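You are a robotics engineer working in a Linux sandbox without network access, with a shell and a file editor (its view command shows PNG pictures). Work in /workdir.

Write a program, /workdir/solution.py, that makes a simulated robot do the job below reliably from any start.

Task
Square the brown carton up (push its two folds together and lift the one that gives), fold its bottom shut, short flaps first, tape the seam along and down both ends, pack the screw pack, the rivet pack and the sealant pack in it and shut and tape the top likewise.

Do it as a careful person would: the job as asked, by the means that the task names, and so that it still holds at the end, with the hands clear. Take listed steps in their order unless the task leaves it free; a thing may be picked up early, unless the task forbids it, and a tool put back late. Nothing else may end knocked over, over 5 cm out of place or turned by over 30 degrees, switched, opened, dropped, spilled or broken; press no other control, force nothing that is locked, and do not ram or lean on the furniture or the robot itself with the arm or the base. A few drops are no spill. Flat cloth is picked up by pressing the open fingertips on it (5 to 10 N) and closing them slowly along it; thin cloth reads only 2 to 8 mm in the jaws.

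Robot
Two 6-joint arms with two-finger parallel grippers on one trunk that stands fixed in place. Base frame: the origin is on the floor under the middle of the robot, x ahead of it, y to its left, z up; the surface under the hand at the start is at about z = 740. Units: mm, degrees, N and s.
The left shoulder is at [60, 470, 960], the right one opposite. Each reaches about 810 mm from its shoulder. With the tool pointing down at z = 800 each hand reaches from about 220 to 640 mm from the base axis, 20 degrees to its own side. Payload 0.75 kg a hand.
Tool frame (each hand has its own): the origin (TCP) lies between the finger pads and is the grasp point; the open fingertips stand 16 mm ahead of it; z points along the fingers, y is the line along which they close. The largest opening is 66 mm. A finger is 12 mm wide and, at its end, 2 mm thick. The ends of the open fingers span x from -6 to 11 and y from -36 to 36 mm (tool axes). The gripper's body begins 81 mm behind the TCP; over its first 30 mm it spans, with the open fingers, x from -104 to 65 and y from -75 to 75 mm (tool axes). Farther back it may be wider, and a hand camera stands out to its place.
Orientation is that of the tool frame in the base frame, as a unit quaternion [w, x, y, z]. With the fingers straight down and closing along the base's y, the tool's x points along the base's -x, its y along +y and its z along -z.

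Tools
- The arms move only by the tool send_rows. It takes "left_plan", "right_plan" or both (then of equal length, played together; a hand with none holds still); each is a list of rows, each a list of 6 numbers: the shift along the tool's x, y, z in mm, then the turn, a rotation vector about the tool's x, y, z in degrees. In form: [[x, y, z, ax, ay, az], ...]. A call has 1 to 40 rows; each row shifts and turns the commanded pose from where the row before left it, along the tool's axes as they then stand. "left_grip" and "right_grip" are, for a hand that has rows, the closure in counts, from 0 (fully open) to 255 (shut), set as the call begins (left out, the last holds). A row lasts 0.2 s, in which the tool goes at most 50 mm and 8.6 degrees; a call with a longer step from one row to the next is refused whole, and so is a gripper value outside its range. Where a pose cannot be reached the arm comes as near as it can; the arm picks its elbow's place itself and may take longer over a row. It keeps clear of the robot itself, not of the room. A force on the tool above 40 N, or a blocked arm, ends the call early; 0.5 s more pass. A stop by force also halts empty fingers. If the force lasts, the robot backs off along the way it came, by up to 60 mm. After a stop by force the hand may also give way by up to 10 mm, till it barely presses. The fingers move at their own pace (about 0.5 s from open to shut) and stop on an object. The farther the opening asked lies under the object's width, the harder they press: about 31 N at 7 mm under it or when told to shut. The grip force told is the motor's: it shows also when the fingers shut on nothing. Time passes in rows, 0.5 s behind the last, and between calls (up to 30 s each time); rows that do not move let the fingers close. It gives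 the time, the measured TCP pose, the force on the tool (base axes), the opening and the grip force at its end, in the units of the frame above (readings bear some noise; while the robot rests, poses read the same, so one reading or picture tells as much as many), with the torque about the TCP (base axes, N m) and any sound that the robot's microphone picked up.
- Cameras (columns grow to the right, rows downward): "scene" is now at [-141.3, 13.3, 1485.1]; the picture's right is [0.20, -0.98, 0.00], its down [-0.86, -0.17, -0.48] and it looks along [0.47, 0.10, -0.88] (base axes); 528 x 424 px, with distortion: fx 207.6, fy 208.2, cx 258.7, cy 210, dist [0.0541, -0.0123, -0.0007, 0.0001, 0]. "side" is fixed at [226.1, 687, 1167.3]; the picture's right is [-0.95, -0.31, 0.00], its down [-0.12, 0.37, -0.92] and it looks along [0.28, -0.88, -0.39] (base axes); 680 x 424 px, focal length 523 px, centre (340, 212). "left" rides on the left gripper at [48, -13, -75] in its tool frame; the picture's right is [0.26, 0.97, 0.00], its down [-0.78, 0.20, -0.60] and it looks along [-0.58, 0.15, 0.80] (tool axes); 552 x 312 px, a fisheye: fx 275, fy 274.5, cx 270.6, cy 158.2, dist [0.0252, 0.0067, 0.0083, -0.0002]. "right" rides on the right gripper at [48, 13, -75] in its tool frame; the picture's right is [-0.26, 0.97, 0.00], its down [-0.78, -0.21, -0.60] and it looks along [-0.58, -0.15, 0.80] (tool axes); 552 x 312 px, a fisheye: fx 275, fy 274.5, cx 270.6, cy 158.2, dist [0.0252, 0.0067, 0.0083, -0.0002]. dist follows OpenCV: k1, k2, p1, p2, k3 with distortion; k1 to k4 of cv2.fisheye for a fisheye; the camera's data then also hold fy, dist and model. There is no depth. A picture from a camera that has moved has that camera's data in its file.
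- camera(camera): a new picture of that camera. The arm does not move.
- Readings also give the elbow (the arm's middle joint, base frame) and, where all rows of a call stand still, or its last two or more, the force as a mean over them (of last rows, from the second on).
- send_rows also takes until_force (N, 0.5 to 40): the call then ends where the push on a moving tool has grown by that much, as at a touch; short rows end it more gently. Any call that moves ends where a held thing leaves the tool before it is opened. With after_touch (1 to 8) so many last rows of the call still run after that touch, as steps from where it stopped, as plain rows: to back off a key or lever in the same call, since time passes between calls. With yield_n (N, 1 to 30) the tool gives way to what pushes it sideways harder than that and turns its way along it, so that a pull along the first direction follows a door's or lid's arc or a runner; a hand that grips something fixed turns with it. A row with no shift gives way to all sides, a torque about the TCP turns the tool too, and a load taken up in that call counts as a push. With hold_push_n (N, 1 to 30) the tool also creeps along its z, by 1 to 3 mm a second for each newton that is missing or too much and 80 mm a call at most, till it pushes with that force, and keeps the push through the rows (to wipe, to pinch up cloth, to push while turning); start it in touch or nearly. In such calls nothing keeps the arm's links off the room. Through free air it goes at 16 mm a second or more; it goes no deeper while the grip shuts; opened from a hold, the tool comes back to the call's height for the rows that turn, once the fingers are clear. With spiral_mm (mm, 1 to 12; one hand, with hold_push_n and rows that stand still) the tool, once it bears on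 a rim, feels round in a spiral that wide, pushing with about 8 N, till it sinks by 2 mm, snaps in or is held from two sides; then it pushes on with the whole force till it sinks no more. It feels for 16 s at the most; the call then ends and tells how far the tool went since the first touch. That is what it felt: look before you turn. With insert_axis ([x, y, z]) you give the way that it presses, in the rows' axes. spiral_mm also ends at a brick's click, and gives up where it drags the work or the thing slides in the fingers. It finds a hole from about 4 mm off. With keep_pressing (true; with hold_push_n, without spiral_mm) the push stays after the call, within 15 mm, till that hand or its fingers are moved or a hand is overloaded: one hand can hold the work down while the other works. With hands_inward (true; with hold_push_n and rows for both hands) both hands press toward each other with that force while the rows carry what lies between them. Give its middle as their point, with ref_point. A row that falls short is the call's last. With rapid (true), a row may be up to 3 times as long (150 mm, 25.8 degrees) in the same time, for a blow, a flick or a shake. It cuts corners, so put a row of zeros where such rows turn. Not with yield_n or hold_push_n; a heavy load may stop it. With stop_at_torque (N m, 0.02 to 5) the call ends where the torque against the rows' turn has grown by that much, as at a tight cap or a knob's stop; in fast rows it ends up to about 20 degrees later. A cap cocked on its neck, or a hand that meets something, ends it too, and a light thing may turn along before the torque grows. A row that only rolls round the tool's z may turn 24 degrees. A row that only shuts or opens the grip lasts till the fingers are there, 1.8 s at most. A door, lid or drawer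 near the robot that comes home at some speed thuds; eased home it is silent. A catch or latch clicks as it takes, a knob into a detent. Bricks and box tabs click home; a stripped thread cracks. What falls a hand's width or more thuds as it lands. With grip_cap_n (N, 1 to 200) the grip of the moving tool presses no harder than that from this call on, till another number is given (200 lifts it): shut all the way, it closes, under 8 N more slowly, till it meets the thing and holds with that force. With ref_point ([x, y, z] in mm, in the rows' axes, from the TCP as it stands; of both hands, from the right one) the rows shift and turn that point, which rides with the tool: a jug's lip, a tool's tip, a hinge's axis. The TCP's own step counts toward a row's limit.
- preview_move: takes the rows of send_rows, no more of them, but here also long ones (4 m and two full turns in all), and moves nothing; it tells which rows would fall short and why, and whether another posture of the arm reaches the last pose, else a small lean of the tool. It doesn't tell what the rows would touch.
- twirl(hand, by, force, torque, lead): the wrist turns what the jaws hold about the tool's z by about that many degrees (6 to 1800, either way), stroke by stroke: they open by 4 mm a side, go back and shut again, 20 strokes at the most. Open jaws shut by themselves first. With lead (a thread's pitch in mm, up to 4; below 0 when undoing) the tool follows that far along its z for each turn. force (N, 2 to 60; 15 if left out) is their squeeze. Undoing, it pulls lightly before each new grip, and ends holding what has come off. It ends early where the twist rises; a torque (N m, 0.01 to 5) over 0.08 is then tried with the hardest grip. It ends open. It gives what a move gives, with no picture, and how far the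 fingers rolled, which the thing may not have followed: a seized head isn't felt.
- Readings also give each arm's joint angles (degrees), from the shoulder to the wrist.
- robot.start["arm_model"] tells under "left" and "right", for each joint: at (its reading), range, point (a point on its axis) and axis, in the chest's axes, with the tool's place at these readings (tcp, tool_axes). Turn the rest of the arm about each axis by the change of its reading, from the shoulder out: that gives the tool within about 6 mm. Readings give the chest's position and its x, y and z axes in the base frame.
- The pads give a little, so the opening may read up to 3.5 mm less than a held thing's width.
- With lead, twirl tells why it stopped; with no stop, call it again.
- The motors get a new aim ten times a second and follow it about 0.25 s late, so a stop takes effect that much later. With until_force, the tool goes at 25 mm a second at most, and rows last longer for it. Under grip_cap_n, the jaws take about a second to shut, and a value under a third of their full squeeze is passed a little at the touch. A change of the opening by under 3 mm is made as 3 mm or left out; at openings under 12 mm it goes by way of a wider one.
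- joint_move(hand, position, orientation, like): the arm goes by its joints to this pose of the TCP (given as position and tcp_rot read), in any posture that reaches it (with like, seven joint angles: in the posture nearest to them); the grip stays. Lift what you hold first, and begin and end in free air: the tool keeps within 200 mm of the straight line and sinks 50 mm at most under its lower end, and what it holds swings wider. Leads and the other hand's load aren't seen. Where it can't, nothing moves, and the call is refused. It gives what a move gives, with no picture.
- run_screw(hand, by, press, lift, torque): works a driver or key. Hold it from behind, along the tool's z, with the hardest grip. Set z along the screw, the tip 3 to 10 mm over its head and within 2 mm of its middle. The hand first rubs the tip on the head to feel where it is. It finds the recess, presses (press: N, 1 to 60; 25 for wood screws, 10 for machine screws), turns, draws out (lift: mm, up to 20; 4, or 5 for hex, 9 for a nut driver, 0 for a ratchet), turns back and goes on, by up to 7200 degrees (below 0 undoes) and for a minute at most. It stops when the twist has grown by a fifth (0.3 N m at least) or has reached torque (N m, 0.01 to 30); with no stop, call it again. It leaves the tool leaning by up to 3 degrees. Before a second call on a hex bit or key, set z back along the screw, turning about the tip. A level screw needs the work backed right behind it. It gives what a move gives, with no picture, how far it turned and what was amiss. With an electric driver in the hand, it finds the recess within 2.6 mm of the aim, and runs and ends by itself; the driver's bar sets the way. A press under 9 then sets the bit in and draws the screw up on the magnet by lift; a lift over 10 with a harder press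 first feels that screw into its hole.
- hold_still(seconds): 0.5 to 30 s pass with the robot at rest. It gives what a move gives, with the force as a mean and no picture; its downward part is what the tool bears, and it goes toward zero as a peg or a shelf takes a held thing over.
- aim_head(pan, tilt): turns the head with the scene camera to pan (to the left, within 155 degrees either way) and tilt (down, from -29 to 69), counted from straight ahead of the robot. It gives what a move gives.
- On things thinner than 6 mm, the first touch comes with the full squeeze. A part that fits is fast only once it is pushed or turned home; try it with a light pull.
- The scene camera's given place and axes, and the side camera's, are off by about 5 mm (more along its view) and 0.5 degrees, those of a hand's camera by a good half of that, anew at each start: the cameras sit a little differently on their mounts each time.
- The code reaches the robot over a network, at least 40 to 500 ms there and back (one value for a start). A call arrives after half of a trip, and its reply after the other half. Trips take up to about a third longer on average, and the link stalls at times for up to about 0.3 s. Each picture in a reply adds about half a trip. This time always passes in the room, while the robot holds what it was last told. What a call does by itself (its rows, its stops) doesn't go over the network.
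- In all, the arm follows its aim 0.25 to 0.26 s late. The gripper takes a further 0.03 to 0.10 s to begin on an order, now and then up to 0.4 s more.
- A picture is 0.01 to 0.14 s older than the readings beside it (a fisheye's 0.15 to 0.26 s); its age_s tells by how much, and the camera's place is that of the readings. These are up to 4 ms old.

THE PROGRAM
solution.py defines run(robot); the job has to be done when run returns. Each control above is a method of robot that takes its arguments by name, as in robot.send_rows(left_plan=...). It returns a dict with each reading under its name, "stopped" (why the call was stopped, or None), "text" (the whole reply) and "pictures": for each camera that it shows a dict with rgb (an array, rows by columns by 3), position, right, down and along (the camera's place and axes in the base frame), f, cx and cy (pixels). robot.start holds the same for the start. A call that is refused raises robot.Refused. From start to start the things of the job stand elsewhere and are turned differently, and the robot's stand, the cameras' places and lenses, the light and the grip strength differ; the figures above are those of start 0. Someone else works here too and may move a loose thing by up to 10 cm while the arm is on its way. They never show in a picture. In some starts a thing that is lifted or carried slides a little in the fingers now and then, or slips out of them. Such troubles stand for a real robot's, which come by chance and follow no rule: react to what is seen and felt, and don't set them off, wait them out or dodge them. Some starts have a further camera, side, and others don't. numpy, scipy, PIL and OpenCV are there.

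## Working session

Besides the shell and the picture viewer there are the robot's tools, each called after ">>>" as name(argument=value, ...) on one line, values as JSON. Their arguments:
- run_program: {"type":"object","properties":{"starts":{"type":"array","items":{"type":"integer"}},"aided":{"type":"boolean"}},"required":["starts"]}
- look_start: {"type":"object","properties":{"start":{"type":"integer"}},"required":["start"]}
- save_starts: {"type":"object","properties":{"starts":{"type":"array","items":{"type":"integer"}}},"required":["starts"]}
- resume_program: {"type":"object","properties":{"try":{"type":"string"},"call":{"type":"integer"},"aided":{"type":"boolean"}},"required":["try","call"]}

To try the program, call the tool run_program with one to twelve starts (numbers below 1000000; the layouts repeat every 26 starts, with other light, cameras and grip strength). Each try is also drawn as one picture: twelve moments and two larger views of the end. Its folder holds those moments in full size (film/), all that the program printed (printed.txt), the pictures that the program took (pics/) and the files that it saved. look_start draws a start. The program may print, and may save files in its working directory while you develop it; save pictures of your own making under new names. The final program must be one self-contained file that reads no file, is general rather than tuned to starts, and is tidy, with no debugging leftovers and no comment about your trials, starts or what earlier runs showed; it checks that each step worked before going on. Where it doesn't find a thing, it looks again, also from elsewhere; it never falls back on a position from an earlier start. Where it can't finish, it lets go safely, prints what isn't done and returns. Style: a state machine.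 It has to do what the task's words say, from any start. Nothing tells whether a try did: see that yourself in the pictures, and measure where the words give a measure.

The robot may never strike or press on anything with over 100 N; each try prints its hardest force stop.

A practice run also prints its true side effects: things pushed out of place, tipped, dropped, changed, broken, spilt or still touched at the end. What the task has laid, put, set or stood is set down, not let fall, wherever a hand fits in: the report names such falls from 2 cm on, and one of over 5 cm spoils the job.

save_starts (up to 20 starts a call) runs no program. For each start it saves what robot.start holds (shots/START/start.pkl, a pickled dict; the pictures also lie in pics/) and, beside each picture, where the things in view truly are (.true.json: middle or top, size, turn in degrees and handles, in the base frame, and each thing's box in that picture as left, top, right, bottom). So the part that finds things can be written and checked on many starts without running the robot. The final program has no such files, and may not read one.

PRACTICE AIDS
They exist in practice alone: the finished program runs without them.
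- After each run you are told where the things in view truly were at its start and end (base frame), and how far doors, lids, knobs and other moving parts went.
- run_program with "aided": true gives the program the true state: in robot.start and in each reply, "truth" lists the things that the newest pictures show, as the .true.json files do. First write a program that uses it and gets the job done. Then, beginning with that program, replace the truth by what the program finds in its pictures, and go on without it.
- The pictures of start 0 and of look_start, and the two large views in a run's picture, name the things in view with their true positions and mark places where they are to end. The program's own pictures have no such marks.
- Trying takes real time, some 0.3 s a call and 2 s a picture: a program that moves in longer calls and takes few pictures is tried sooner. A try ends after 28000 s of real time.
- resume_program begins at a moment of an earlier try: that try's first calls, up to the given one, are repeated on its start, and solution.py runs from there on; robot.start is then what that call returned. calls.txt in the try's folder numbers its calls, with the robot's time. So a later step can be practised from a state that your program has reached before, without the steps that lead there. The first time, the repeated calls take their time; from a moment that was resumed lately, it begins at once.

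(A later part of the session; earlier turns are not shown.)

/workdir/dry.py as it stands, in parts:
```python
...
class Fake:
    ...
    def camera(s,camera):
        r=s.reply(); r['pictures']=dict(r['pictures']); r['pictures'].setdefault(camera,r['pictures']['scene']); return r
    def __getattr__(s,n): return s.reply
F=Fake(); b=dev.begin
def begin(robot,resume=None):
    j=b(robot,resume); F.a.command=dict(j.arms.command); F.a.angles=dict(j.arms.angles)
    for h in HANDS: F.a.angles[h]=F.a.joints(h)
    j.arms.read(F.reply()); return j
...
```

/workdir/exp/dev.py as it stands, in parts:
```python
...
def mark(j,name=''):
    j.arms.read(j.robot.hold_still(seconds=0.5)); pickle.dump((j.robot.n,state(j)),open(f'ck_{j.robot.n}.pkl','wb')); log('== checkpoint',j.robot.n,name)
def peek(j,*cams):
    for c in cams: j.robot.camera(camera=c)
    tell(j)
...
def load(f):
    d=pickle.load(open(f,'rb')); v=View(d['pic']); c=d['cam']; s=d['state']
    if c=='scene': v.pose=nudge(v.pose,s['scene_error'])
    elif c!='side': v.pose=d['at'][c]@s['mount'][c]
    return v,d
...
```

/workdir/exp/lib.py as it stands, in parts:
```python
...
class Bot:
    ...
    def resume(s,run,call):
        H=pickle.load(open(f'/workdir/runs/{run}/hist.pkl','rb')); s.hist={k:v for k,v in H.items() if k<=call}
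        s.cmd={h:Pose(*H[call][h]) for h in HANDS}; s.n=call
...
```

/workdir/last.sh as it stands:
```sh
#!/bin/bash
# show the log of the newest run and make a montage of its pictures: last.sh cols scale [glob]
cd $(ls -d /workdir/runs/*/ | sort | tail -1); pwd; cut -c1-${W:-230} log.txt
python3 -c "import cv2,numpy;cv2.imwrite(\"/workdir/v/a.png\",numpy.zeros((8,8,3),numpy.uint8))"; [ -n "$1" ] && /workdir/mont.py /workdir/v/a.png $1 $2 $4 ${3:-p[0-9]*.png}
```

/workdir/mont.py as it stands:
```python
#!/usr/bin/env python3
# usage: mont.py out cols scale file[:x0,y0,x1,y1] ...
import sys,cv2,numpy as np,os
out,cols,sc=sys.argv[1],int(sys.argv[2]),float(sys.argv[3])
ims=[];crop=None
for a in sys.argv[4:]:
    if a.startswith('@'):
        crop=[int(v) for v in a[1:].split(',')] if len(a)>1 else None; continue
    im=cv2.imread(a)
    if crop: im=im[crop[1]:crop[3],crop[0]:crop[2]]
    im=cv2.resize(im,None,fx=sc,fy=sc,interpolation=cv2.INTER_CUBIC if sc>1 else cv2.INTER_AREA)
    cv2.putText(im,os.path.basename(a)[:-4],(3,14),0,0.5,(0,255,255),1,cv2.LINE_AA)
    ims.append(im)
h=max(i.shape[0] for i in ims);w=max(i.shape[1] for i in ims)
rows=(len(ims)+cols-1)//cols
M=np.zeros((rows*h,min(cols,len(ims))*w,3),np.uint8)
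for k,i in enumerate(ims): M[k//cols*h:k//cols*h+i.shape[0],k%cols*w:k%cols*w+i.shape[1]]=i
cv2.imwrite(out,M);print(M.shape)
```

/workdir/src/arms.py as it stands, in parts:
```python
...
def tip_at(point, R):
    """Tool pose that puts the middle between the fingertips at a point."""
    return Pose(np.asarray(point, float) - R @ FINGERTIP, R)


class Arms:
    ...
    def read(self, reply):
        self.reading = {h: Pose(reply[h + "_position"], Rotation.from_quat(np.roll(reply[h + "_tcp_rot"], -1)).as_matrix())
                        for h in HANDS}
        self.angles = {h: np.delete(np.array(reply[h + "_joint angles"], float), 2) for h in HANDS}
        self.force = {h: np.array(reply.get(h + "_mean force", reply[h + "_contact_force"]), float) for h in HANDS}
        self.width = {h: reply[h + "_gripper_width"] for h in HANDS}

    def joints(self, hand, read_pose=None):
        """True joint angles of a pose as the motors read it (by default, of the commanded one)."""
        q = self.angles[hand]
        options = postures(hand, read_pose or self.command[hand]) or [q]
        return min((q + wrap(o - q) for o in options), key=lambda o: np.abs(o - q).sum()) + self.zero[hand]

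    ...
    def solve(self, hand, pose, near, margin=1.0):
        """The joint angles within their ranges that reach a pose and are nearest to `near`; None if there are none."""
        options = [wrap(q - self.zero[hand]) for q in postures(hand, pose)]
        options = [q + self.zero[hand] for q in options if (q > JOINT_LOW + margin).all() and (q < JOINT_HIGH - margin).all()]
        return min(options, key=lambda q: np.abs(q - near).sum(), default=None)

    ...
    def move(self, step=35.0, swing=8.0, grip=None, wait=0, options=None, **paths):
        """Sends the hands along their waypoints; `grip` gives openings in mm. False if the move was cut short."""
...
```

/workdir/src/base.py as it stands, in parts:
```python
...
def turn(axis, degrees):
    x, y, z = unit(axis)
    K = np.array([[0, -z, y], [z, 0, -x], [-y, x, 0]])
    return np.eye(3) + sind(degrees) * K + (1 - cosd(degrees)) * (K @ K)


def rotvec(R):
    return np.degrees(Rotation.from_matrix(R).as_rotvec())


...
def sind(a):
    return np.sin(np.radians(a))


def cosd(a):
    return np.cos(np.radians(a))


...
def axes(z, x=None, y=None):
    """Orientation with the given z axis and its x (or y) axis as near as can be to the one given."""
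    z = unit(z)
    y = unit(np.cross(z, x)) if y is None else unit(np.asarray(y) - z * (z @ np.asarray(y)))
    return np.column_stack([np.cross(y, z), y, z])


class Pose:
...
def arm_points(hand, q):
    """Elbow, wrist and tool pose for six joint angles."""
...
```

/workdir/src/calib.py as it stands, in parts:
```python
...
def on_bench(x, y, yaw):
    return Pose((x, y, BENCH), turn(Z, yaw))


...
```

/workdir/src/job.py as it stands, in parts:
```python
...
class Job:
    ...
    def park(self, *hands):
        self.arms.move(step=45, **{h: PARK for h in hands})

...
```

```bash
cd /workdir && ./last.sh 4 0.52 "p08*.png" | tail -12; cat > exp/stiff.py <<'E'
import sys; sys.path.insert(0,'/workdir/exp')
from dev import *
def jac(h,q):
    T=arm_points(h,q)[2]; J=[]
    for k in range(6):
        U=arm_points(h,q+np.eye(6)[k]*.01)[2]; J.append(np.r_[(U.p-T.p)/1000,np.radians(rotvec(U.R@T.R.T))]/np.radians(.01))
    return np.array(J).T
if __name__=='__main__':
    D=[json.loads(l) for f in glob.glob('/workdir/runs/*/joints.txt') for l in open(f)]
    E=np.array([np.array(d[3])-d[2] for d in D]); T=np.array([jac(d[0],np.array(d[3])-d[4]).T@np.r_[d[5],d[6]] for d in D])
    np.set_printoptions(precision=2)
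    for k in range(6):
        c=np.polyfit(E[:,k],T[:,k],1); print(k+1,'Nm/deg',c,'Nm/rad',round(c[0]*57.3),'res',np.std(np.polyval(c,E[:,k])-T[:,k]).round(2),np.sort(E[:,k])[::max(1,len(E)//16)])
E
python3 exp/stiff.py
```

```text
#80 t137 L[440 -13 920] e[15 18 -25] a4 F[-2 11 -6] w64.2 R[420 -291 943] e[4 -12 -2] a3 F[-1 -9 -3] w64.2
   truth@81: [carton 360 -147 851 y-93 t47] lw=85 rw=85
#82 t139 L[428 -31 948] e[-4 0 1] a0 F[-7 4 -0] w63.8 R[421 -280 951] e[-2 -1 4] a1 F[-4 -1 0] w63.8
   truth@83: [carton 312 -88 793 y-63 t23] lw=64 rw=64
{'left': array([ 38.7,  36.1,  83.7, -87.4, -49.6,  65.8]), 'right': array([   0.1,   16.4,  118.7, -101.5,  -75.1,   47. ])}
#84 t142 L[439 -32 885] e[-2 0 3] a0 F[-6 4 3] w63.8 R[429 -279 885] e[-3 0 3] a1 F[-4 0 1] w63.8
   truth@85: [carton 315 -81 801 y-61 t26] ftf=3 lw=38 rw=38
== checkpoint 86 
#87 t146 L[442 23 878] e[-1 -5 -4] a1 F[6 -5 -2] w63.8 R[429 -335 885] e[-2 3 3] a1 F[-4 1 2] w63.8
   truth@88: [carton 321 -44 792 y-53 t24] ftf=3 lw=39 rw=39
== checkpoint 89 
(220, 1416, 3)
1 Nm/deg [1.62 0.11] Nm/rad 93 res 0.77 [-2.8  -2.58 -2.14 -1.87 -1.69 -1.67 -1.55 -1.03 -0.43 -0.16 -0.09 -0.09 -0.09  0.07  0.25  0.31  0.47  0.56  0.56]
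2 Nm/deg [ 2.02 -0.02] Nm/rad 116 res 0.99 [-1.   -0.76 -0.74 -0.49 -0.49 -0.47 -0.42 -0.36 -0.18 -0.14 -0.04  0.18  0.2   0.23  0.29  0.44  1.    1.51  1.55]
3 Nm/deg [1.74 0.24] Nm/rad 100 res 0.83 [-0.76 -0.43 -0.32 -0.25 -0.17 -0.05  0.07  0.07  0.12  0.15  0.19  0.25  0.55  0.64  0.66  0.67  0.7   0.87  1.14]
4 Nm/deg [ 0.73 -0.31] Nm/rad 42 res 0.44 [-0.48 -0.22 -0.19  0.15  0.2   0.32  0.35  0.35  0.54  0.59  0.66  0.66  0.67  0.74  0.87  0.88  1.04  1.05  1.2 ]
5 Nm/deg [ 0.52 -0.02] Nm/rad 30 res 0.86 [-1.03 -1.   -0.92 -0.68 -0.61 -0.42 -0.36 -0.32 -0.3  -0.28 -0.17 -0.14 -0.12  0.07  0.16  0.22  0.44  0.47  0.55]
6 Nm/deg [ 0.13 -0.01] Nm/rad 7 res 0.07 [-0.67 -0.54 -0.52 -0.44 -0.28 -0.2  -0.08 -0.02  0.01  0.05  0.11  0.15  0.15  0.21  0.24  0.27  0.42  0.62  0.78]
```

View /workdir/v/a.png

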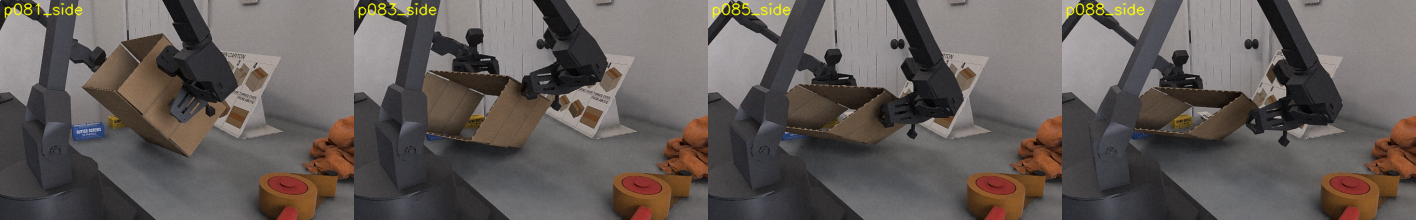

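```bash
cd /workdir
cat > solution.py <<'E'
import sys; sys.path.insert(0,'/workdir/exp')
from geo import *
C=on_bench(427,-155,-92); th=56
def hold(y,z,roll): return C@Pose((170*cosd(th),y,z),turn(X,-roll)@axes(Y,x=X))
H=5.4+170*sind(th)
def run(robot):
    j=begin(robot,('014',70)); a=j.arms
    j.park('left')
    a.move(right=a.aim('right')+vec(0,0,60))
    a.move(right=a.solve('right',hold(-165,H+110,10),vec(70,30,140,-70,-90,0)),grip=dict(right=30))
    a.move(right=[hold(-165,H,0),hold(-85,H,0)],step=15); peek(j,'side','right')
    a.move(grip=dict(right=0),wait=3); peek(j,'side')
    for r in (20,45,70,90):
        z=221*sind(r)+175*cosd(r)+15
        a.move(right=hold(-85+r*1.7,z,r),step=15,swing=5); peek(j,'side')
    a.move(right=hold(68,218,90),step=5); peek(j,'side'); mark(j)
    a.move(grip=dict(right=30),wait=2); a.move(right=hold(68,330,90)); peek(j,'side'); mark(j)
E
./dry.py -v 2>&1 | tail -15
```

```text
t4 l [ 375 465 1175] [ -1 -16 86 4 93 -2] |J5|>52
t5 r [ 426 -380 1016] [ 27 11 90 -26 93 -61] |J5|>88
t8 r [ 259 -245 993] [ 89 -3 144 -82 82 51] |J5|>82
t12 r [ 340 -251 883] [ 71 32 142 -106 87 84] |J5|>83
t14 r [ 340 -251 883] [ 71 32 142 -106 87 84] |J5|>87
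t16 r [ 373 -249 992] [ 61 -4 136 -91 56 38] |J5|>56
t18 r [ 416 -248 1035] [ 46 -7 114 -44 48 -18] |J5|>46
t19 r [ 460 -249 1023] [ 34 8 90 -12 66 -50] |J5|>49
t21 r [ 494 -250 976] [ 26 26 69 1 84 -61] |J5|>69
t23 r [ 494 -250 958] [ 26 26 72 1 81 -61] |J5|>81
t24 r [ 494 -250 958] [ 26 26 72 1 81 -61] |J5|>81
t25 r [ 494 -251 1070] [ 26 28 48 1 103 -61] |J5|>86
dry ok, time 25
```

>>> resume_program(try="014_start75", call=70, aided=true)

```text
start 75: the program ran to its end; ended at 146 s after 23 calls; force stops 0; side effects: none; picture: runs/025_start75/film.png
truly, at the start (base frame, mm): brown carton middle [426.0, -145.0, 742.0], turned -90.0 degrees; screw pack middle [327.0, 110.0, 760.0], turned -103.0 degrees; brown carton inside top [382.0, -145.0, 828.0], turned -90.0 degrees; rivet pack middle [467.0, 156.0, 758.0], turned -95.0 degrees; sealant pack middle [556.0, 111.0, 757.0], turned -10.0 degrees; brown carton left wall middle [426.0, -110.0, 749.0], turned to 2.0 degrees (shut 90.0, open 0.0); brown carton left bottom flap middle [336.0, -110.0, 749.0], turned to 0.0 degrees (shut 90.0, open 0.0); brown carton front bottom flap middle [333.0, -145.0, 742.0], turned to 0.0 degrees (shut 90.0, open 0.0); brown carton back wall middle [427.0, -315.0, 752.0], turned to 178.0 degrees (shut 90.0, open 0.0); brown carton back bottom flap middle [334.0, -315.0, 752.0], turned to 0.0 degrees (shut 90.0, open 0.0); brown carton left top flap middle [516.0, -109.0, 749.0], turned to 0.0 degrees (shut 90.0, open 0.0); brown carton front top flap middle [520.0, -144.0, 742.0], turned to 0.0 degrees (shut 90.0, open 0.0); brown carton right bottom flap middle [338.0, -350.0, 745.0], turned to -0.0 degrees (shut 90.0, open 0.0); brown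 carton right wall middle [428.0, -350.0, 745.0], turned to 2.0 degrees (shut 90.0, open 0.0); brown carton back top flap middle [521.0, -314.0, 752.0], turned to 0.0 degrees (shut 90.0, open 0.0); brown carton right top flap middle [517.0, -349.0, 745.0], turned to -0.0 degrees (shut 90.0, open 0.0)
truly, at the end (base frame, mm): brown carton middle [430.0, -155.0, 742.0], turned -92.0 degrees; screw pack middle [327.0, 110.0, 760.0], turned -103.0 degrees; rivet pack middle [467.0, 156.0, 758.0], turned -95.0 degrees; sealant pack middle [556.0, 111.0, 757.0], turned -10.0 degrees; brown carton back top flap middle [522.0, -253.0, 886.0], turned to 0.0 degrees (shut 90.0, open 0.0); brown carton back wall middle [428.0, -250.0, 887.0], turned to 124.0 degrees (shut 90.0, open 0.0); brown carton back bottom flap middle [334.0, -248.0, 886.0], turned to 0.1 degrees (shut 90.0, open 0.0); brown carton right top flap middle [516.0, -327.0, 813.0], turned to -0.0 degrees (shut 90.0, open 0.0); brown carton right wall middle [426.0, -324.0, 813.0], turned to 56.0 degrees (shut 90.0, open 0.0); brown carton left top flap middle [522.0, -84.0, 815.0], turned to 0.0 degrees (shut 90.0, open 0.0); brown carton right bottom flap middle [336.0, -322.0, 813.0], turned to -0.0 degrees (shut 90.0, open 0.0); brown carton left wall middle [432.0, -81.0, 815.0], turned to 56.0 degrees (shut 90.0, open 0.0); brown carton left bottom flap middle [342.0, -79.0, 815.0], turned to 0.0 degrees (shut 90.0, open 0.0); brown carton front top flap middle [524.0, -158.0, 743.0], turned to 1.2 degrees (shut 90.0, open 0.0); brown carton front bottom flap middle [337.0, -153.0, 742.0], turned to 0.2 degrees (shut 90.0, open 0.0); red tape gun middle [446.0, -568.0, 769.0], turned 16.0 degrees
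truly, parts that move: brown carton left wall turns from 90 (shut) to 0 (open) degrees: 2 at the start, 2 to 56 on the way, 56 at the end; brown carton left bottom flap turns from 90 (shut) to 0 (open) degrees: 0 at the start, 0 to 0 on the way, 0 at the end; brown carton front bottom flap turns from 90 (shut) to 0 (open) degrees: 0 at the start, 0 to 0.2 on the way, 0.2 at the end; brown carton back wall turns from 90 (shut) to 0 (open) degrees: 178 at the start, 124 to 178 on the way, 124 at the end; brown carton back bottom flap turns from 90 (shut) to 0 (open) degrees: 0 at the start, 0 to 0.1 on the way, 0.1 at the end; brown carton left top flap turns from 90 (shut) to 0 (open) degrees: 0 at the start, 0 to 0 on the way, 0 at the end; brown carton front top flap turns from 90 (shut) to 0 (open) degrees: 0 at the start, 0 to 1.2 on the way, 1.2 at the end; brown carton right bottom flap turns from 90 (shut) to 0 (open) degrees: -0 at the start, -0 to -0 on the way, -0 at the end
```

```bash
cd /workdir && ./last.sh 5 0.45
```

```text
/workdir/runs/025_start75
#71 t121 L[376 471 1165] e[2 1 -9] a2 F[0 -1 -3] w44.8
#72 t122 R[421 -380 1010] e[-3 2 -7] a1 F[0 0 -4] w44.8
#73 t126 R[259 -245 999] e[0 -1 2] a1 F[0 4 -2] w30.0
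#74 t128 R[261 -246 910] e[-78 2 24] a2 F[0 -2 2] w30.0 right hand out of reach, : row 7 (row 7: the arm would meet the robot's body; short by 6.0 mm and 1.0 degrees)
   truth@76: [carton 430 -155 742 y-92 t0] lw=56 [gun 446 -568 769 y16 t0] rw=56
#77 t130 R[261 -245 910] e[0 1 -0] a0 F[1 -2 3] w0.0
   truth@78: [carton 430 -155 742 y-92 t0] lw=56 [gun 446 -568 769 y16 t0] rw=56
#79 t133 R[368 -247 988] e[-5 1 -7] a1 F[0 2 -3] w0.0
   truth@80: [carton 430 -155 742 y-92 t0] lw=56 [gun 446 -568 769 y16 t0] rw=56
#81 t135 R[408 -248 1031] e[-7 2 -4] a0 F[-3 -4 -1] w0.0
   truth@82: [carton 430 -155 742 y-92 t0] lw=56 [gun 446 -568 769 y16 t0] rw=56
#83 t137 R[450 -249 1019] e[-8 2 -4] a0 F[-5 -3 -2] w0.0
   truth@84: [carton 430 -155 742 y-92 t0] lw=56 [gun 446 -568 769 y16 t0] rw=56
#85 t139 R[486 -251 973] e[-6 1 -3] a1 F[-6 -3 -2] w0.0
   truth@86: [carton 430 -155 742 y-92 t0] lw=56 [gun 446 -568 769 y16 t0] rw=56
#87 t140 R[489 -249 959] e[-2 3 1] a0 F[0 0 2] w0.0
   truth@88: [carton 430 -155 742 y-92 t0] lw=56 [gun 446 -568 769 y16 t0] rw=56
== checkpoint 89 
#90 t143 R[489 -249 958] e[-3 3 0] a0 F[0 0 2] w30.0
#91 t145 R[487 -250 1068] e[-5 2 -2] a1 F[-7 -4 -4] w30.0
   truth@92: [carton 430 -155 742 y-92 t0] lw=56 [gun 446 -568 769 y16 t0] rw=56
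== checkpoint 93 
(382, 1530, 3)
```

View /workdir/v/a.png

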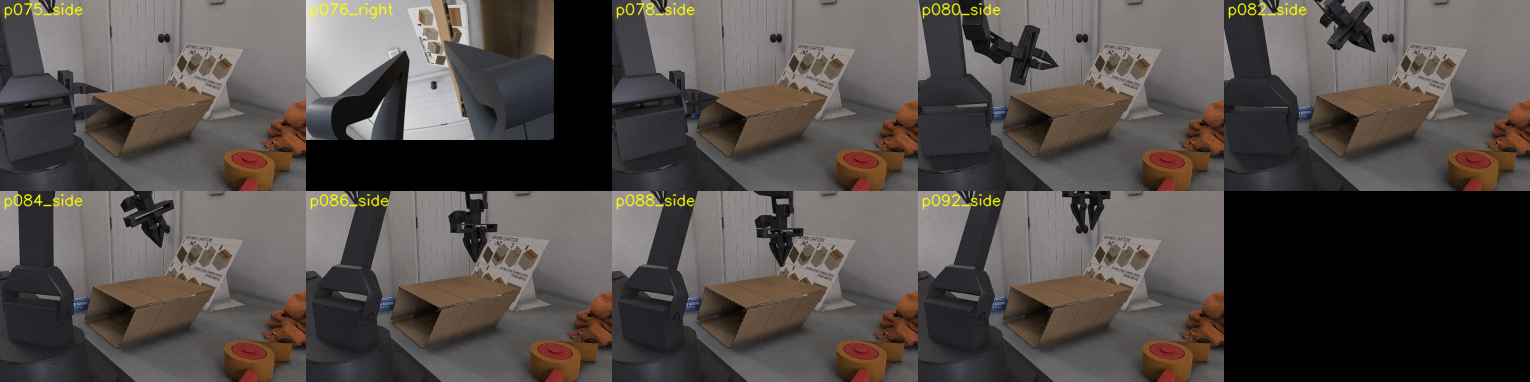

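```bash
cd /workdir && python3 - <<'E'
s=open('solution.py').read()
s=s.replace("a.move(right=[hold(-165,H,0),hold(-85,H,0)],step=15); peek(j,'side','right')","assert a.move(right=[hold(-165,H+4,15),hold(-85,H,15),hold(-70,H+60,15)],step=15); peek(j,'side')").replace("right=30))","right=36))").replace("(20,45,70,90)","(25,45,70,90)")
open('solution.py','w').write(s)
E
./dry.py
```

```text
dry ok, time 26
```

>>> resume_program(try="014_start75", call=70, aided=true)

```text
start 75: the program ran to its end; ended at 148 s after 22 calls; force stops 0; side effects: none; picture: runs/026_start75/film.png
truly, at the start (base frame, mm): brown carton middle [426.0, -145.0, 742.0], turned -90.0 degrees; screw pack middle [327.0, 110.0, 760.0], turned -103.0 degrees; brown carton inside top [382.0, -145.0, 828.0], turned -90.0 degrees; rivet pack middle [467.0, 156.0, 758.0], turned -95.0 degrees; sealant pack middle [556.0, 111.0, 757.0], turned -10.0 degrees; brown carton left wall middle [426.0, -110.0, 749.0], turned to 2.0 degrees (shut 90.0, open 0.0); brown carton left bottom flap middle [336.0, -110.0, 749.0], turned to 0.0 degrees (shut 90.0, open 0.0); brown carton front bottom flap middle [333.0, -145.0, 742.0], turned to 0.0 degrees (shut 90.0, open 0.0); brown carton back wall middle [427.0, -315.0, 752.0], turned to 178.0 degrees (shut 90.0, open 0.0); brown carton back bottom flap middle [334.0, -315.0, 752.0], turned to 0.0 degrees (shut 90.0, open 0.0); brown carton left top flap middle [516.0, -109.0, 749.0], turned to 0.0 degrees (shut 90.0, open 0.0); brown carton front top flap middle [520.0, -144.0, 742.0], turned to 0.0 degrees (shut 90.0, open 0.0); brown carton right bottom flap middle [338.0, -350.0, 745.0], turned to -0.0 degrees (shut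 90.0, open 0.0); brown carton right wall middle [428.0, -350.0, 745.0], turned to 2.0 degrees (shut 90.0, open 0.0); brown carton back top flap middle [521.0, -314.0, 752.0], turned to 0.0 degrees (shut 90.0, open 0.0); brown carton right top flap middle [517.0, -349.0, 745.0], turned to -0.0 degrees (shut 90.0, open 0.0)
truly, at the end (base frame, mm): brown carton middle [337.0, -183.0, 876.0], turned -92.0 degrees; screw pack middle [327.0, 110.0, 760.0], turned -103.0 degrees; brown carton inside top [424.0, -186.0, 921.0], turned -92.0 degrees; rivet pack middle [467.0, 156.0, 758.0], turned -95.0 degrees; sealant pack middle [556.0, 111.0, 757.0], turned -10.0 degrees; brown carton back bottom flap middle [496.0, -252.0, 970.0], turned to 0.3 degrees (shut 90.0, open 0.0); brown carton right bottom flap middle [412.0, -339.0, 966.0], turned to -0.0 degrees (shut 90.0, open 0.0); brown carton back wall middle [496.0, -252.0, 876.0], turned to 112.0 degrees (shut 90.0, open 0.0); brown carton front bottom flap middle [337.0, -183.0, 970.0], turned to 0.2 degrees (shut 90.0, open 0.0); brown carton left bottom flap middle [422.0, -96.0, 966.0], turned to 0.0 degrees (shut 90.0, open 0.0); brown carton right wall middle [412.0, -339.0, 876.0], turned to 68.0 degrees (shut 90.0, open 0.0); brown carton left wall middle [422.0, -96.0, 876.0], turned to 68.0 degrees (shut 90.0, open 0.0); brown carton back top flap middle [496.0, -252.0, 783.0], turned to 0.7 degrees (shut 90.0, open 0.0); brown carton right top flap middle [412.0, -339.0, 787.0], turned to -0.0 degrees (shut 90.0, open 0.0); brown carton left top flap middle [422.0, -96.0, 787.0], turned to 0.0 degrees (shut 90.0, open 0.0); brown carton front top flap middle [338.0, -183.0, 783.0], turned to 1.2 degrees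 (shut 90.0, open 0.0)
truly, parts that move: brown carton left wall turns from 90 (shut) to 0 (open) degrees: 2 at the start, 2 to 69 on the way, 68 at the end; brown carton left bottom flap turns from 90 (shut) to 0 (open) degrees: 0 at the start, 0 to 0 on the way, 0 at the end; brown carton front bottom flap turns from 90 (shut) to 0 (open) degrees: 0 at the start, 0 to 0.2 on the way, 0.2 at the end; brown carton back wall turns from 90 (shut) to 0 (open) degrees: 178 at the start, 111 to 178 on the way, 112 at the end; brown carton back bottom flap turns from 90 (shut) to 0 (open) degrees: 0 at the start, -2.2 to 0.3 on the way, 0.3 at the end; brown carton left top flap turns from 90 (shut) to 0 (open) degrees: 0 at the start, 0 to 0 on the way, 0 at the end; brown carton front top flap turns from 90 (shut) to 0 (open) degrees: 0 at the start, 0 to 1.2 on the way, 1.2 at the end; brown carton right bottom flap turns from 90 (shut) to 0 (open) degrees: -0 at the start, -0 to -0 on the way, -0 at the end
```

```bash
cd /workdir && ./last.sh 4 0.52 | tail -n +4
```

```text
#73 t126 R[259 -245 999] e[0 -1 2] a1 F[0 4 -2] w36.1
#74 t130 R[351 -248 945] e[-3 -1 -1] a1 F[-1 0 -5] w36.1
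   truth@75: [carton 415 -166 763 y-91 t10] lw=60 rw=60
#76 t132 R[351 -248 946] e[-2 -1 -0] a0 F[0 1 -1] w2.7
   truth@77: [carton 406 -170 774 y-92 t14] lw=62 rw=62
#78 t134 R[378 -250 1001] e[-3 -1 -6] a1 F[0 1 -5] w2.7
   truth@79: [carton 394 -190 815 y-91 t25] lw=69 rw=69
#80 t136 R[410 -251 1033] e[-5 -1 -2] a0 F[-4 -3 -2] w2.7
   truth@81: [carton 365 -187 853 y-92 t45] lw=69 rw=69
#82 t138 R[453 -252 1022] e[-5 -1 -0] a0 F[-6 -2 -3] w2.7
   truth@83: [carton 338 -185 879 y-92 t69] lw=69 rw=69
#84 t140 R[489 -254 976] e[-3 -2 0] a0 F[-7 -3 -2] w2.7
   truth@85: [carton 335 -186 879 y-92 t87] lw=69 rw=69
#86 t142 R[493 -252 967] e[2 0 9] a1 F[4 1 10] w2.7
   truth@87: [carton 337 -183 877 y-92 t90] lw=68 rw=68
== checkpoint 88 
#89 t145 R[493 -253 967] e[2 0 9] a1 F[-2 -1 -1] w29.6
#90 t146 R[489 -254 1074] e[-3 -2 4] a0 F[-8 -4 -4] w29.6
   truth@91: [carton 337 -183 876 y-92 t90] lw=68 rw=68
== checkpoint 92 
(440, 1416, 3)
```

View /workdir/v/a.png

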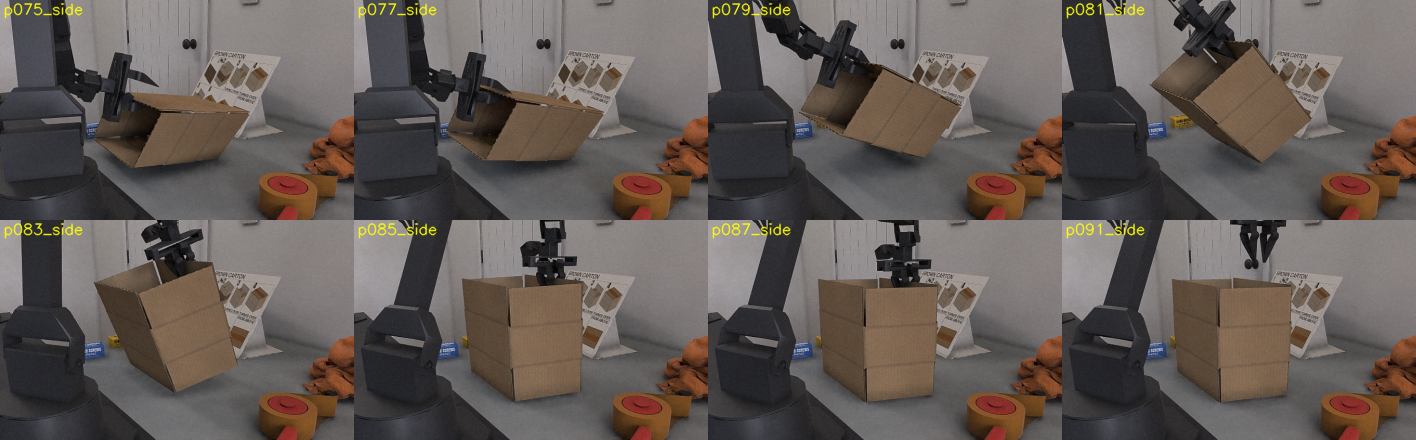

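```bash
cd /workdir && cp solution.py exp/standup.py && cat > solution.py <<'E'
import sys; sys.path.insert(0,'/workdir/exp')
from geo import *
def run(robot):
    j=begin(robot,('026',88)); a=j.arms
    T=a.aim('right'); a.move(right=[T+25*Z,T+vec(-10,85,25),T+vec(-10,85,5)],step=15)
    a.move(grip=dict(right=45),wait=2); a.move(right=a.aim('right')+110*Z); peek(j,'side')
    S=j.robot.seen; mid=(vec(*S['back wall']['centre'])+S['brown carton']['centre'])/2-3*X; yaw=S['brown carton']['yaw']
    B=on_bench(*mid[:2],yaw); j.box=B
    def P(s,phi,r=55,off=2):
        t=55-max(phi,0)*.27; u=r*sind(phi)-off*cosd(phi); v=r*cosd(phi)+off*sind(phi)
        return B@tip_at((s*(121.8-u),0,183.2+v),axes((-s*sind(t),0,-cosd(t)),x=s*X))
    both=lambda f:dict(left=f(-1),right=f(1))
    a.move(left=a.solve('left',P(-1,0,110,60),PARK),right=a.solve('right',P(1,0,130,60),PARK),grip=dict(left=45,right=45))
    a.move(**both(lambda s:P(s,0,55,35)))
    last=0
    for top in (20,50,90,110,130):
        a.move(step=6,**both(lambda s:[P(s,f) for f in np.linspace(last,top,5)])); peek(j,'side','scene')
        if top>20:
            last=top-50
            a.move(step=10,**both(lambda s:[P(s,f,off=6) for f in np.linspace(top,last,5)])); peek(j,'side','scene')
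    mark(j)
E
python3 - <<'E'
s=open('/workdir/dry.py').read()
s=s.replace("r['pictures'].setdefault(camera,r['pictures']['scene']); return r","r['pictures'].setdefault(camera,r['pictures']['scene']); r['truth']=s.truth; return r")
s=s.replace("    j=b(robot,resume);","    F.truth=[]\n    if resume: F.truth=[t for f in sorted(glob.glob(f'/workdir/runs/{resume[0]}*/p[0-9]*.pkl')) if int(f.split('/p')[-1][:3])<=resume[1] for t in pickle.load(open(f,'rb'))['truth'].values()]\n    j=b(robot,resume);")
open('/workdir/dry.py','w').write(s)
E
./dry.py -v | tail -14
```

```text
t3 r [ 484 -165 963] [ 35 34 57 1 87 -52] |J5|>83
t4 r [ 484 -165 963] [ 35 34 57 1 87 -52] |J5|>87Traceback (most recent call last):
  File "/workdir/./dry.py", line 37, in <module>
    runpy.run_path('/workdir/solution.py')['run'](F); print('dry ok, time',round(F.t))
    ~~~~~~~~~~~~~~~~~~~~~~~~~~~~~~~~~~~~~~~~~~~~~^^^
  File "/workdir/solution.py", line 6, in run
    a.move(grip=dict(right=45),wait=2); a.move(right=a.aim('right')+110*Z); peek(j,'side')
                                        ~~~~~~^^^^^^^^^^^^^^^^^^^^^^^^^^^^
  File "/workdir/src/arms.py", line 93, in move
    rows = {h: r + r[-1:] * wait for h, r in self.trace(paths, step, swing).items()}
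                                             ~~~~~~~~~~^^^^^^^^^^^^^^^^^^^^
  File "/workdir/src/arms.py", line 70, in trace
    raise Trouble(f"the {h} hand cannot get to {goal.p.round()}")
dev.Trouble: the right hand cannot get to [ 482. -167. 1073.]
```

```bash
cd /workdir && sed -i "s/a.move(right=a.aim('right')+110\*Z)/T=a.aim('right'); a.move(right=[T+50*Z,(T+100*Z).about(T.p+100*Z,X,30)])/" solution.py && ./dry.py -v 2>&1| tail -14
```

```text
t14 l [ 428 -100 998] [ 48 45 48 43 53 -58] |J5|>46 r [ 414 -333 990] [ -3 3 114 54 72 -111] |J5|>72
Traceback (most recent call last):
  File "/workdir/./dry.py", line 37, in <module>
    runpy.run_path('/workdir/solution.py')['run'](F); print('dry ok, time',round(F.t))
    ~~~~~~~~~~~~~~~~~~~~~~~~~~~~~~~~~~~~~~~~~~~~~^^^
  File "/workdir/solution.py", line 17, in run
    a.move(step=6,**both(lambda s:[P(s,f) for f in np.linspace(last,top,5)])); peek(j,'side','scene')
    ~~~~~~^^^^^^^^^^^^^^^^^^^^^^^^^^^^^^^^^^^^^^^^^^^^^^^^^^^^^^^^^^^^^^^^^^^
  File "/workdir/src/arms.py", line 93, in move
    rows = {h: r + r[-1:] * wait for h, r in self.trace(paths, step, swing).items()}
                                             ~~~~~~~~~~^^^^^^^^^^^^^^^^^^^^
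  File "/workdir/src/arms.py", line 70, in trace
    raise Trouble(f"the {h} hand cannot get to {goal.p.round()}")
dev.Trouble: the left hand cannot get to [ 417. -128.  974.]
```

```bash
cd /workdir && sed -i "s/^    B=on_bench(\*mid\[:2\],yaw)/    if mid[1]<-210: mid+=vec(-10,85,0)\n    B=on_bench(*mid[:2],yaw)/" solution.py && ./dry.py -v 2>&1| tail -4
```

```text
t33 l [414 -46 979] [ 47 36 61 35 55 -57] |J5|>55 r [ 405 -217 972] [ 21 5 110 45 56 -89] |J5|>52
t36 l [411 -53 912] [ 51 51 41 17 72 -43] |J5|>55 r [ 404 -212 907] [ 29 13 106 22 52 -70] |J5|>52
t39 l [413 -57 962] [ 49 41 53 28 60 -51] |J5|>60 r [ 405 -207 956] [ 24 8 108 38 54 -83] |J5|>52
dry ok, time 39
```

>>> resume_program(try="026_start75", call=88, aided=true)

```text
start 75: the program ran to its end; ended at 188 s after 34 calls; force stops 0; side effects: parcel back bottom is still touched; parcel front bottom is still touched; parcel left bottom is still touched; parcel right bottom is still touched; picture: runs/027_start75/film.png
truly, at the start (base frame, mm): brown carton middle [426.0, -145.0, 742.0], turned -90.0 degrees; screw pack middle [327.0, 110.0, 760.0], turned -103.0 degrees; brown carton inside top [382.0, -145.0, 828.0], turned -90.0 degrees; rivet pack middle [467.0, 156.0, 758.0], turned -95.0 degrees; sealant pack middle [556.0, 111.0, 757.0], turned -10.0 degrees; brown carton left wall middle [426.0, -110.0, 749.0], turned to 2.0 degrees (shut 90.0, open 0.0); brown carton left bottom flap middle [336.0, -110.0, 749.0], turned to 0.0 degrees (shut 90.0, open 0.0); brown carton front bottom flap middle [333.0, -145.0, 742.0], turned to 0.0 degrees (shut 90.0, open 0.0); brown carton back wall middle [427.0, -315.0, 752.0], turned to 178.0 degrees (shut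 90.0, open 0.0); brown carton back bottom flap middle [334.0, -315.0, 752.0], turned to 0.0 degrees (shut 90.0, open 0.0); brown carton left top flap middle [516.0, -109.0, 749.0], turned to 0.0 degrees (shut 90.0, open 0.0); brown carton front top flap middle [520.0, -144.0, 742.0], turned to 0.0 degrees (shut 90.0, open 0.0); brown carton right bottom flap middle [338.0, -350.0, 745.0], turned to -0.0 degrees (shut 90.0, open 0.0); brown carton right wall middle [428.0, -350.0, 745.0], turned to 2.0 degrees (shut 90.0, open 0.0); brown carton back top flap middle [521.0, -314.0, 752.0], turned to 0.0 degrees (shut 90.0, open 0.0); brown carton right top flap middle [517.0, -349.0, 745.0], turned to -0.0 degrees (shut 90.0, open 0.0)
truly, at the end (base frame, mm): brown carton middle [327.0, -149.0, 878.0], turned -27.0 degrees; screw pack middle [327.0, 110.0, 760.0], turned -103.0 degrees; brown carton inside top [366.0, -71.0, 921.0], turned -27.0 degrees; rivet pack middle [467.0, 156.0, 758.0], turned -95.0 degrees; sealant pack middle [556.0, 111.0, 757.0], turned -10.0 degrees; brown carton front bottom flap middle [326.0, -147.0, 972.0], turned to -1.4 degrees (shut 90.0, open 0.0); brown carton back bottom flap middle [497.0, -121.0, 972.0], turned to -1.4 degrees (shut 90.0, open 0.0); brown carton right bottom flap middle [518.0, -190.0, 971.0], turned to 1.5 degrees (shut 90.0, open 0.0); brown carton left bottom flap middle [305.0, -79.0, 966.0], turned to 1.4 degrees (shut 90.0, open 0.0); brown carton back wall middle [497.0, -125.0, 879.0], turned to 145.8 degrees (shut 90.0, open 0.0); brown carton left wall middle [305.0, -80.0, 876.0], turned to 34.2 degrees (shut 90.0, open 0.0); brown carton right wall middle [519.0, -194.0, 881.0], turned to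 34.2 degrees (shut 90.0, open 0.0); brown carton back top flap middle [498.0, -127.0, 785.0], turned to -1.4 degrees (shut 90.0, open 0.0); brown carton left top flap middle [306.0, -83.0, 786.0], turned to 0.0 degrees (shut 90.0, open 0.0); brown carton front top flap middle [327.0, -152.0, 785.0], turned to -0.8 degrees (shut 90.0, open 0.0); brown carton right top flap middle [520.0, -197.0, 791.0], turned to -0.0 degrees (shut 90.0, open 0.0)
truly, parts that move: brown carton left wall turns from 90 (shut) to 0 (open) degrees: 2 at the start, 2 to 69 on the way, 34.2 at the end; brown carton left bottom flap turns from 90 (shut) to 0 (open) degrees: 0 at the start, 0 to 1.8 on the way, 1.4 at the end; brown carton front bottom flap turns from 90 (shut) to 0 (open) degrees: 0 at the start, -1.4 to 0.2 on the way, -1.4 at the end; brown carton back wall turns from 90 (shut) to 0 (open) degrees: 178 at the start, 111 to 178 on the way, 145.8 at the end; brown carton back bottom flap turns from 90 (shut) to 0 (open) degrees: 0 at the start, -2.2 to 0.3 on the way, -1.4 at the end; brown carton left top flap turns from 90 (shut) to 0 (open) degrees: 0 at the start, 0 to 0 on the way, 0 at the end; brown carton front top flap turns from 90 (shut) to 0 (open) degrees: 0 at the start, -4.9 to 1.2 on the way, -0.8 at the end; brown carton right bottom flap turns from 90 (shut) to 0 (open) degrees: -0 at the start, -0 to 3.8 on the way, 1.5 at the end
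```

```bash
cd /workdir && ./last.sh 5 0.7 "p*side.png" @100,0,540,380 | sed 's/\[gun[^]]*\]//'
```

```text
/workdir/runs/027_start75
#89 t146 R[483 -170 969] e[1 -2 6] a0 F[2 1 2] w2.7
#90 t147 R[482 -171 965] e[0 -3 2] a0 F[-1 -1 0] w44.8
#91 t149 R[483 -169 1056] e[1 -2 -7] a1 F[8 4 2] w44.8
   truth@92: [carton 332 -98 876 y-93 t90] lw=68 rw=68
#93 t153 L[417 63 1046] e[-1 4 2] a0 F[-5 4 -1] w44.8 R[399 -327 1063] e[1 -1 -2] a1 F[5 0 0] w44.8
#94 t155 L[419 36 997] e[2 2 8] a1 F[1 0 3] w44.8 R[400 -304 996] e[0 -3 6] a1 F[0 0 1] w44.8
#95 t157 L[418 -14 990] e[4 5 1] a0 F[-6 6 -1] w44.8 R[401 -253 989] e[-1 -5 0] a1 F[-3 -2 -1] w44.8
   truth@97: [carton 325 -125 876 y-64 t90] lw=58 rw=58
#98 t162 L[417 -40 976] e[5 5 2] a1 F[-7 8 -2] w44.8 R[403 -228 976] e[0 -5 2] a1 F[-4 -3 -1] w44.8
   truth@100: [carton 320 -130 876 y-44 t90] lw=40 rw=40
#101 t165 L[414 2 983] e[-1 -3 -7] a1 F[6 -6 -1] w44.8 R[402 -272 989] e[1 0 -0] a0 F[4 2 -0] w44.8
   truth@103: [carton 320 -132 876 y-44 t90] lw=47 rw=47
#104 t169 L[416 -57 943] e[4 5 2] a1 F[-7 10 -2] w44.8 R[405 -210 943] e[0 -5 2] a1 F[-5 -3 1] w44.8
   truth@106: [carton 324 -134 876 y-32 t90] lw=33 rw=33
#107 t172 L[412 -35 972] e[-1 -2 -11] a1 F[7 -7 -1] w44.8 R[404 -232 980] e[1 1 -3] a1 F[5 2 0] w44.8
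   truth@109: [carton 330 -158 877 y-32 t89] lw=50 rw=50
#110 t176 L[418 -58 941] e[6 2 20] a2 F[-7 11 7] w45.2 R[410 -208 941] e[6 -1 19] a3 F[-4 -4 14] w44.5
   truth@112: [carton 332 -145 876 y-28 t90] ftf=-3 lw=34 rbf=3 rw=34
#113 t179 L[412 -50 957] e[0 -2 -13] a1 F[9 -9 -0] w44.8 R[405 -219 968] e[1 -1 -2] a1 F[6 2 -1] w44.8
   truth@115: [carton 327 -158 889 y-29 t92] lw=41 rw=41
#116 t183 L[417 -58 941] e[5 -5 36] a4 F[-4 5 14] w44.8 R[409 -204 940] e[6 10 35] a5 F[-7 -3 23] w44.5
   truth@118: [carton 331 -142 876 y-28 t90] ftf=-5 lw=33 rbf=4 rw=33
#119 t186 L[411 -60 941] e[-1 -2 -12] a1 F[8 -10 0] w44.8 R[406 -209 950] e[2 -1 -4] a1 F[6 3 -2] w44.8
   truth@121: [carton 327 -149 878 y-27 t91] lw=34 rw=34
== checkpoint 122 
(532, 1540, 3)
```

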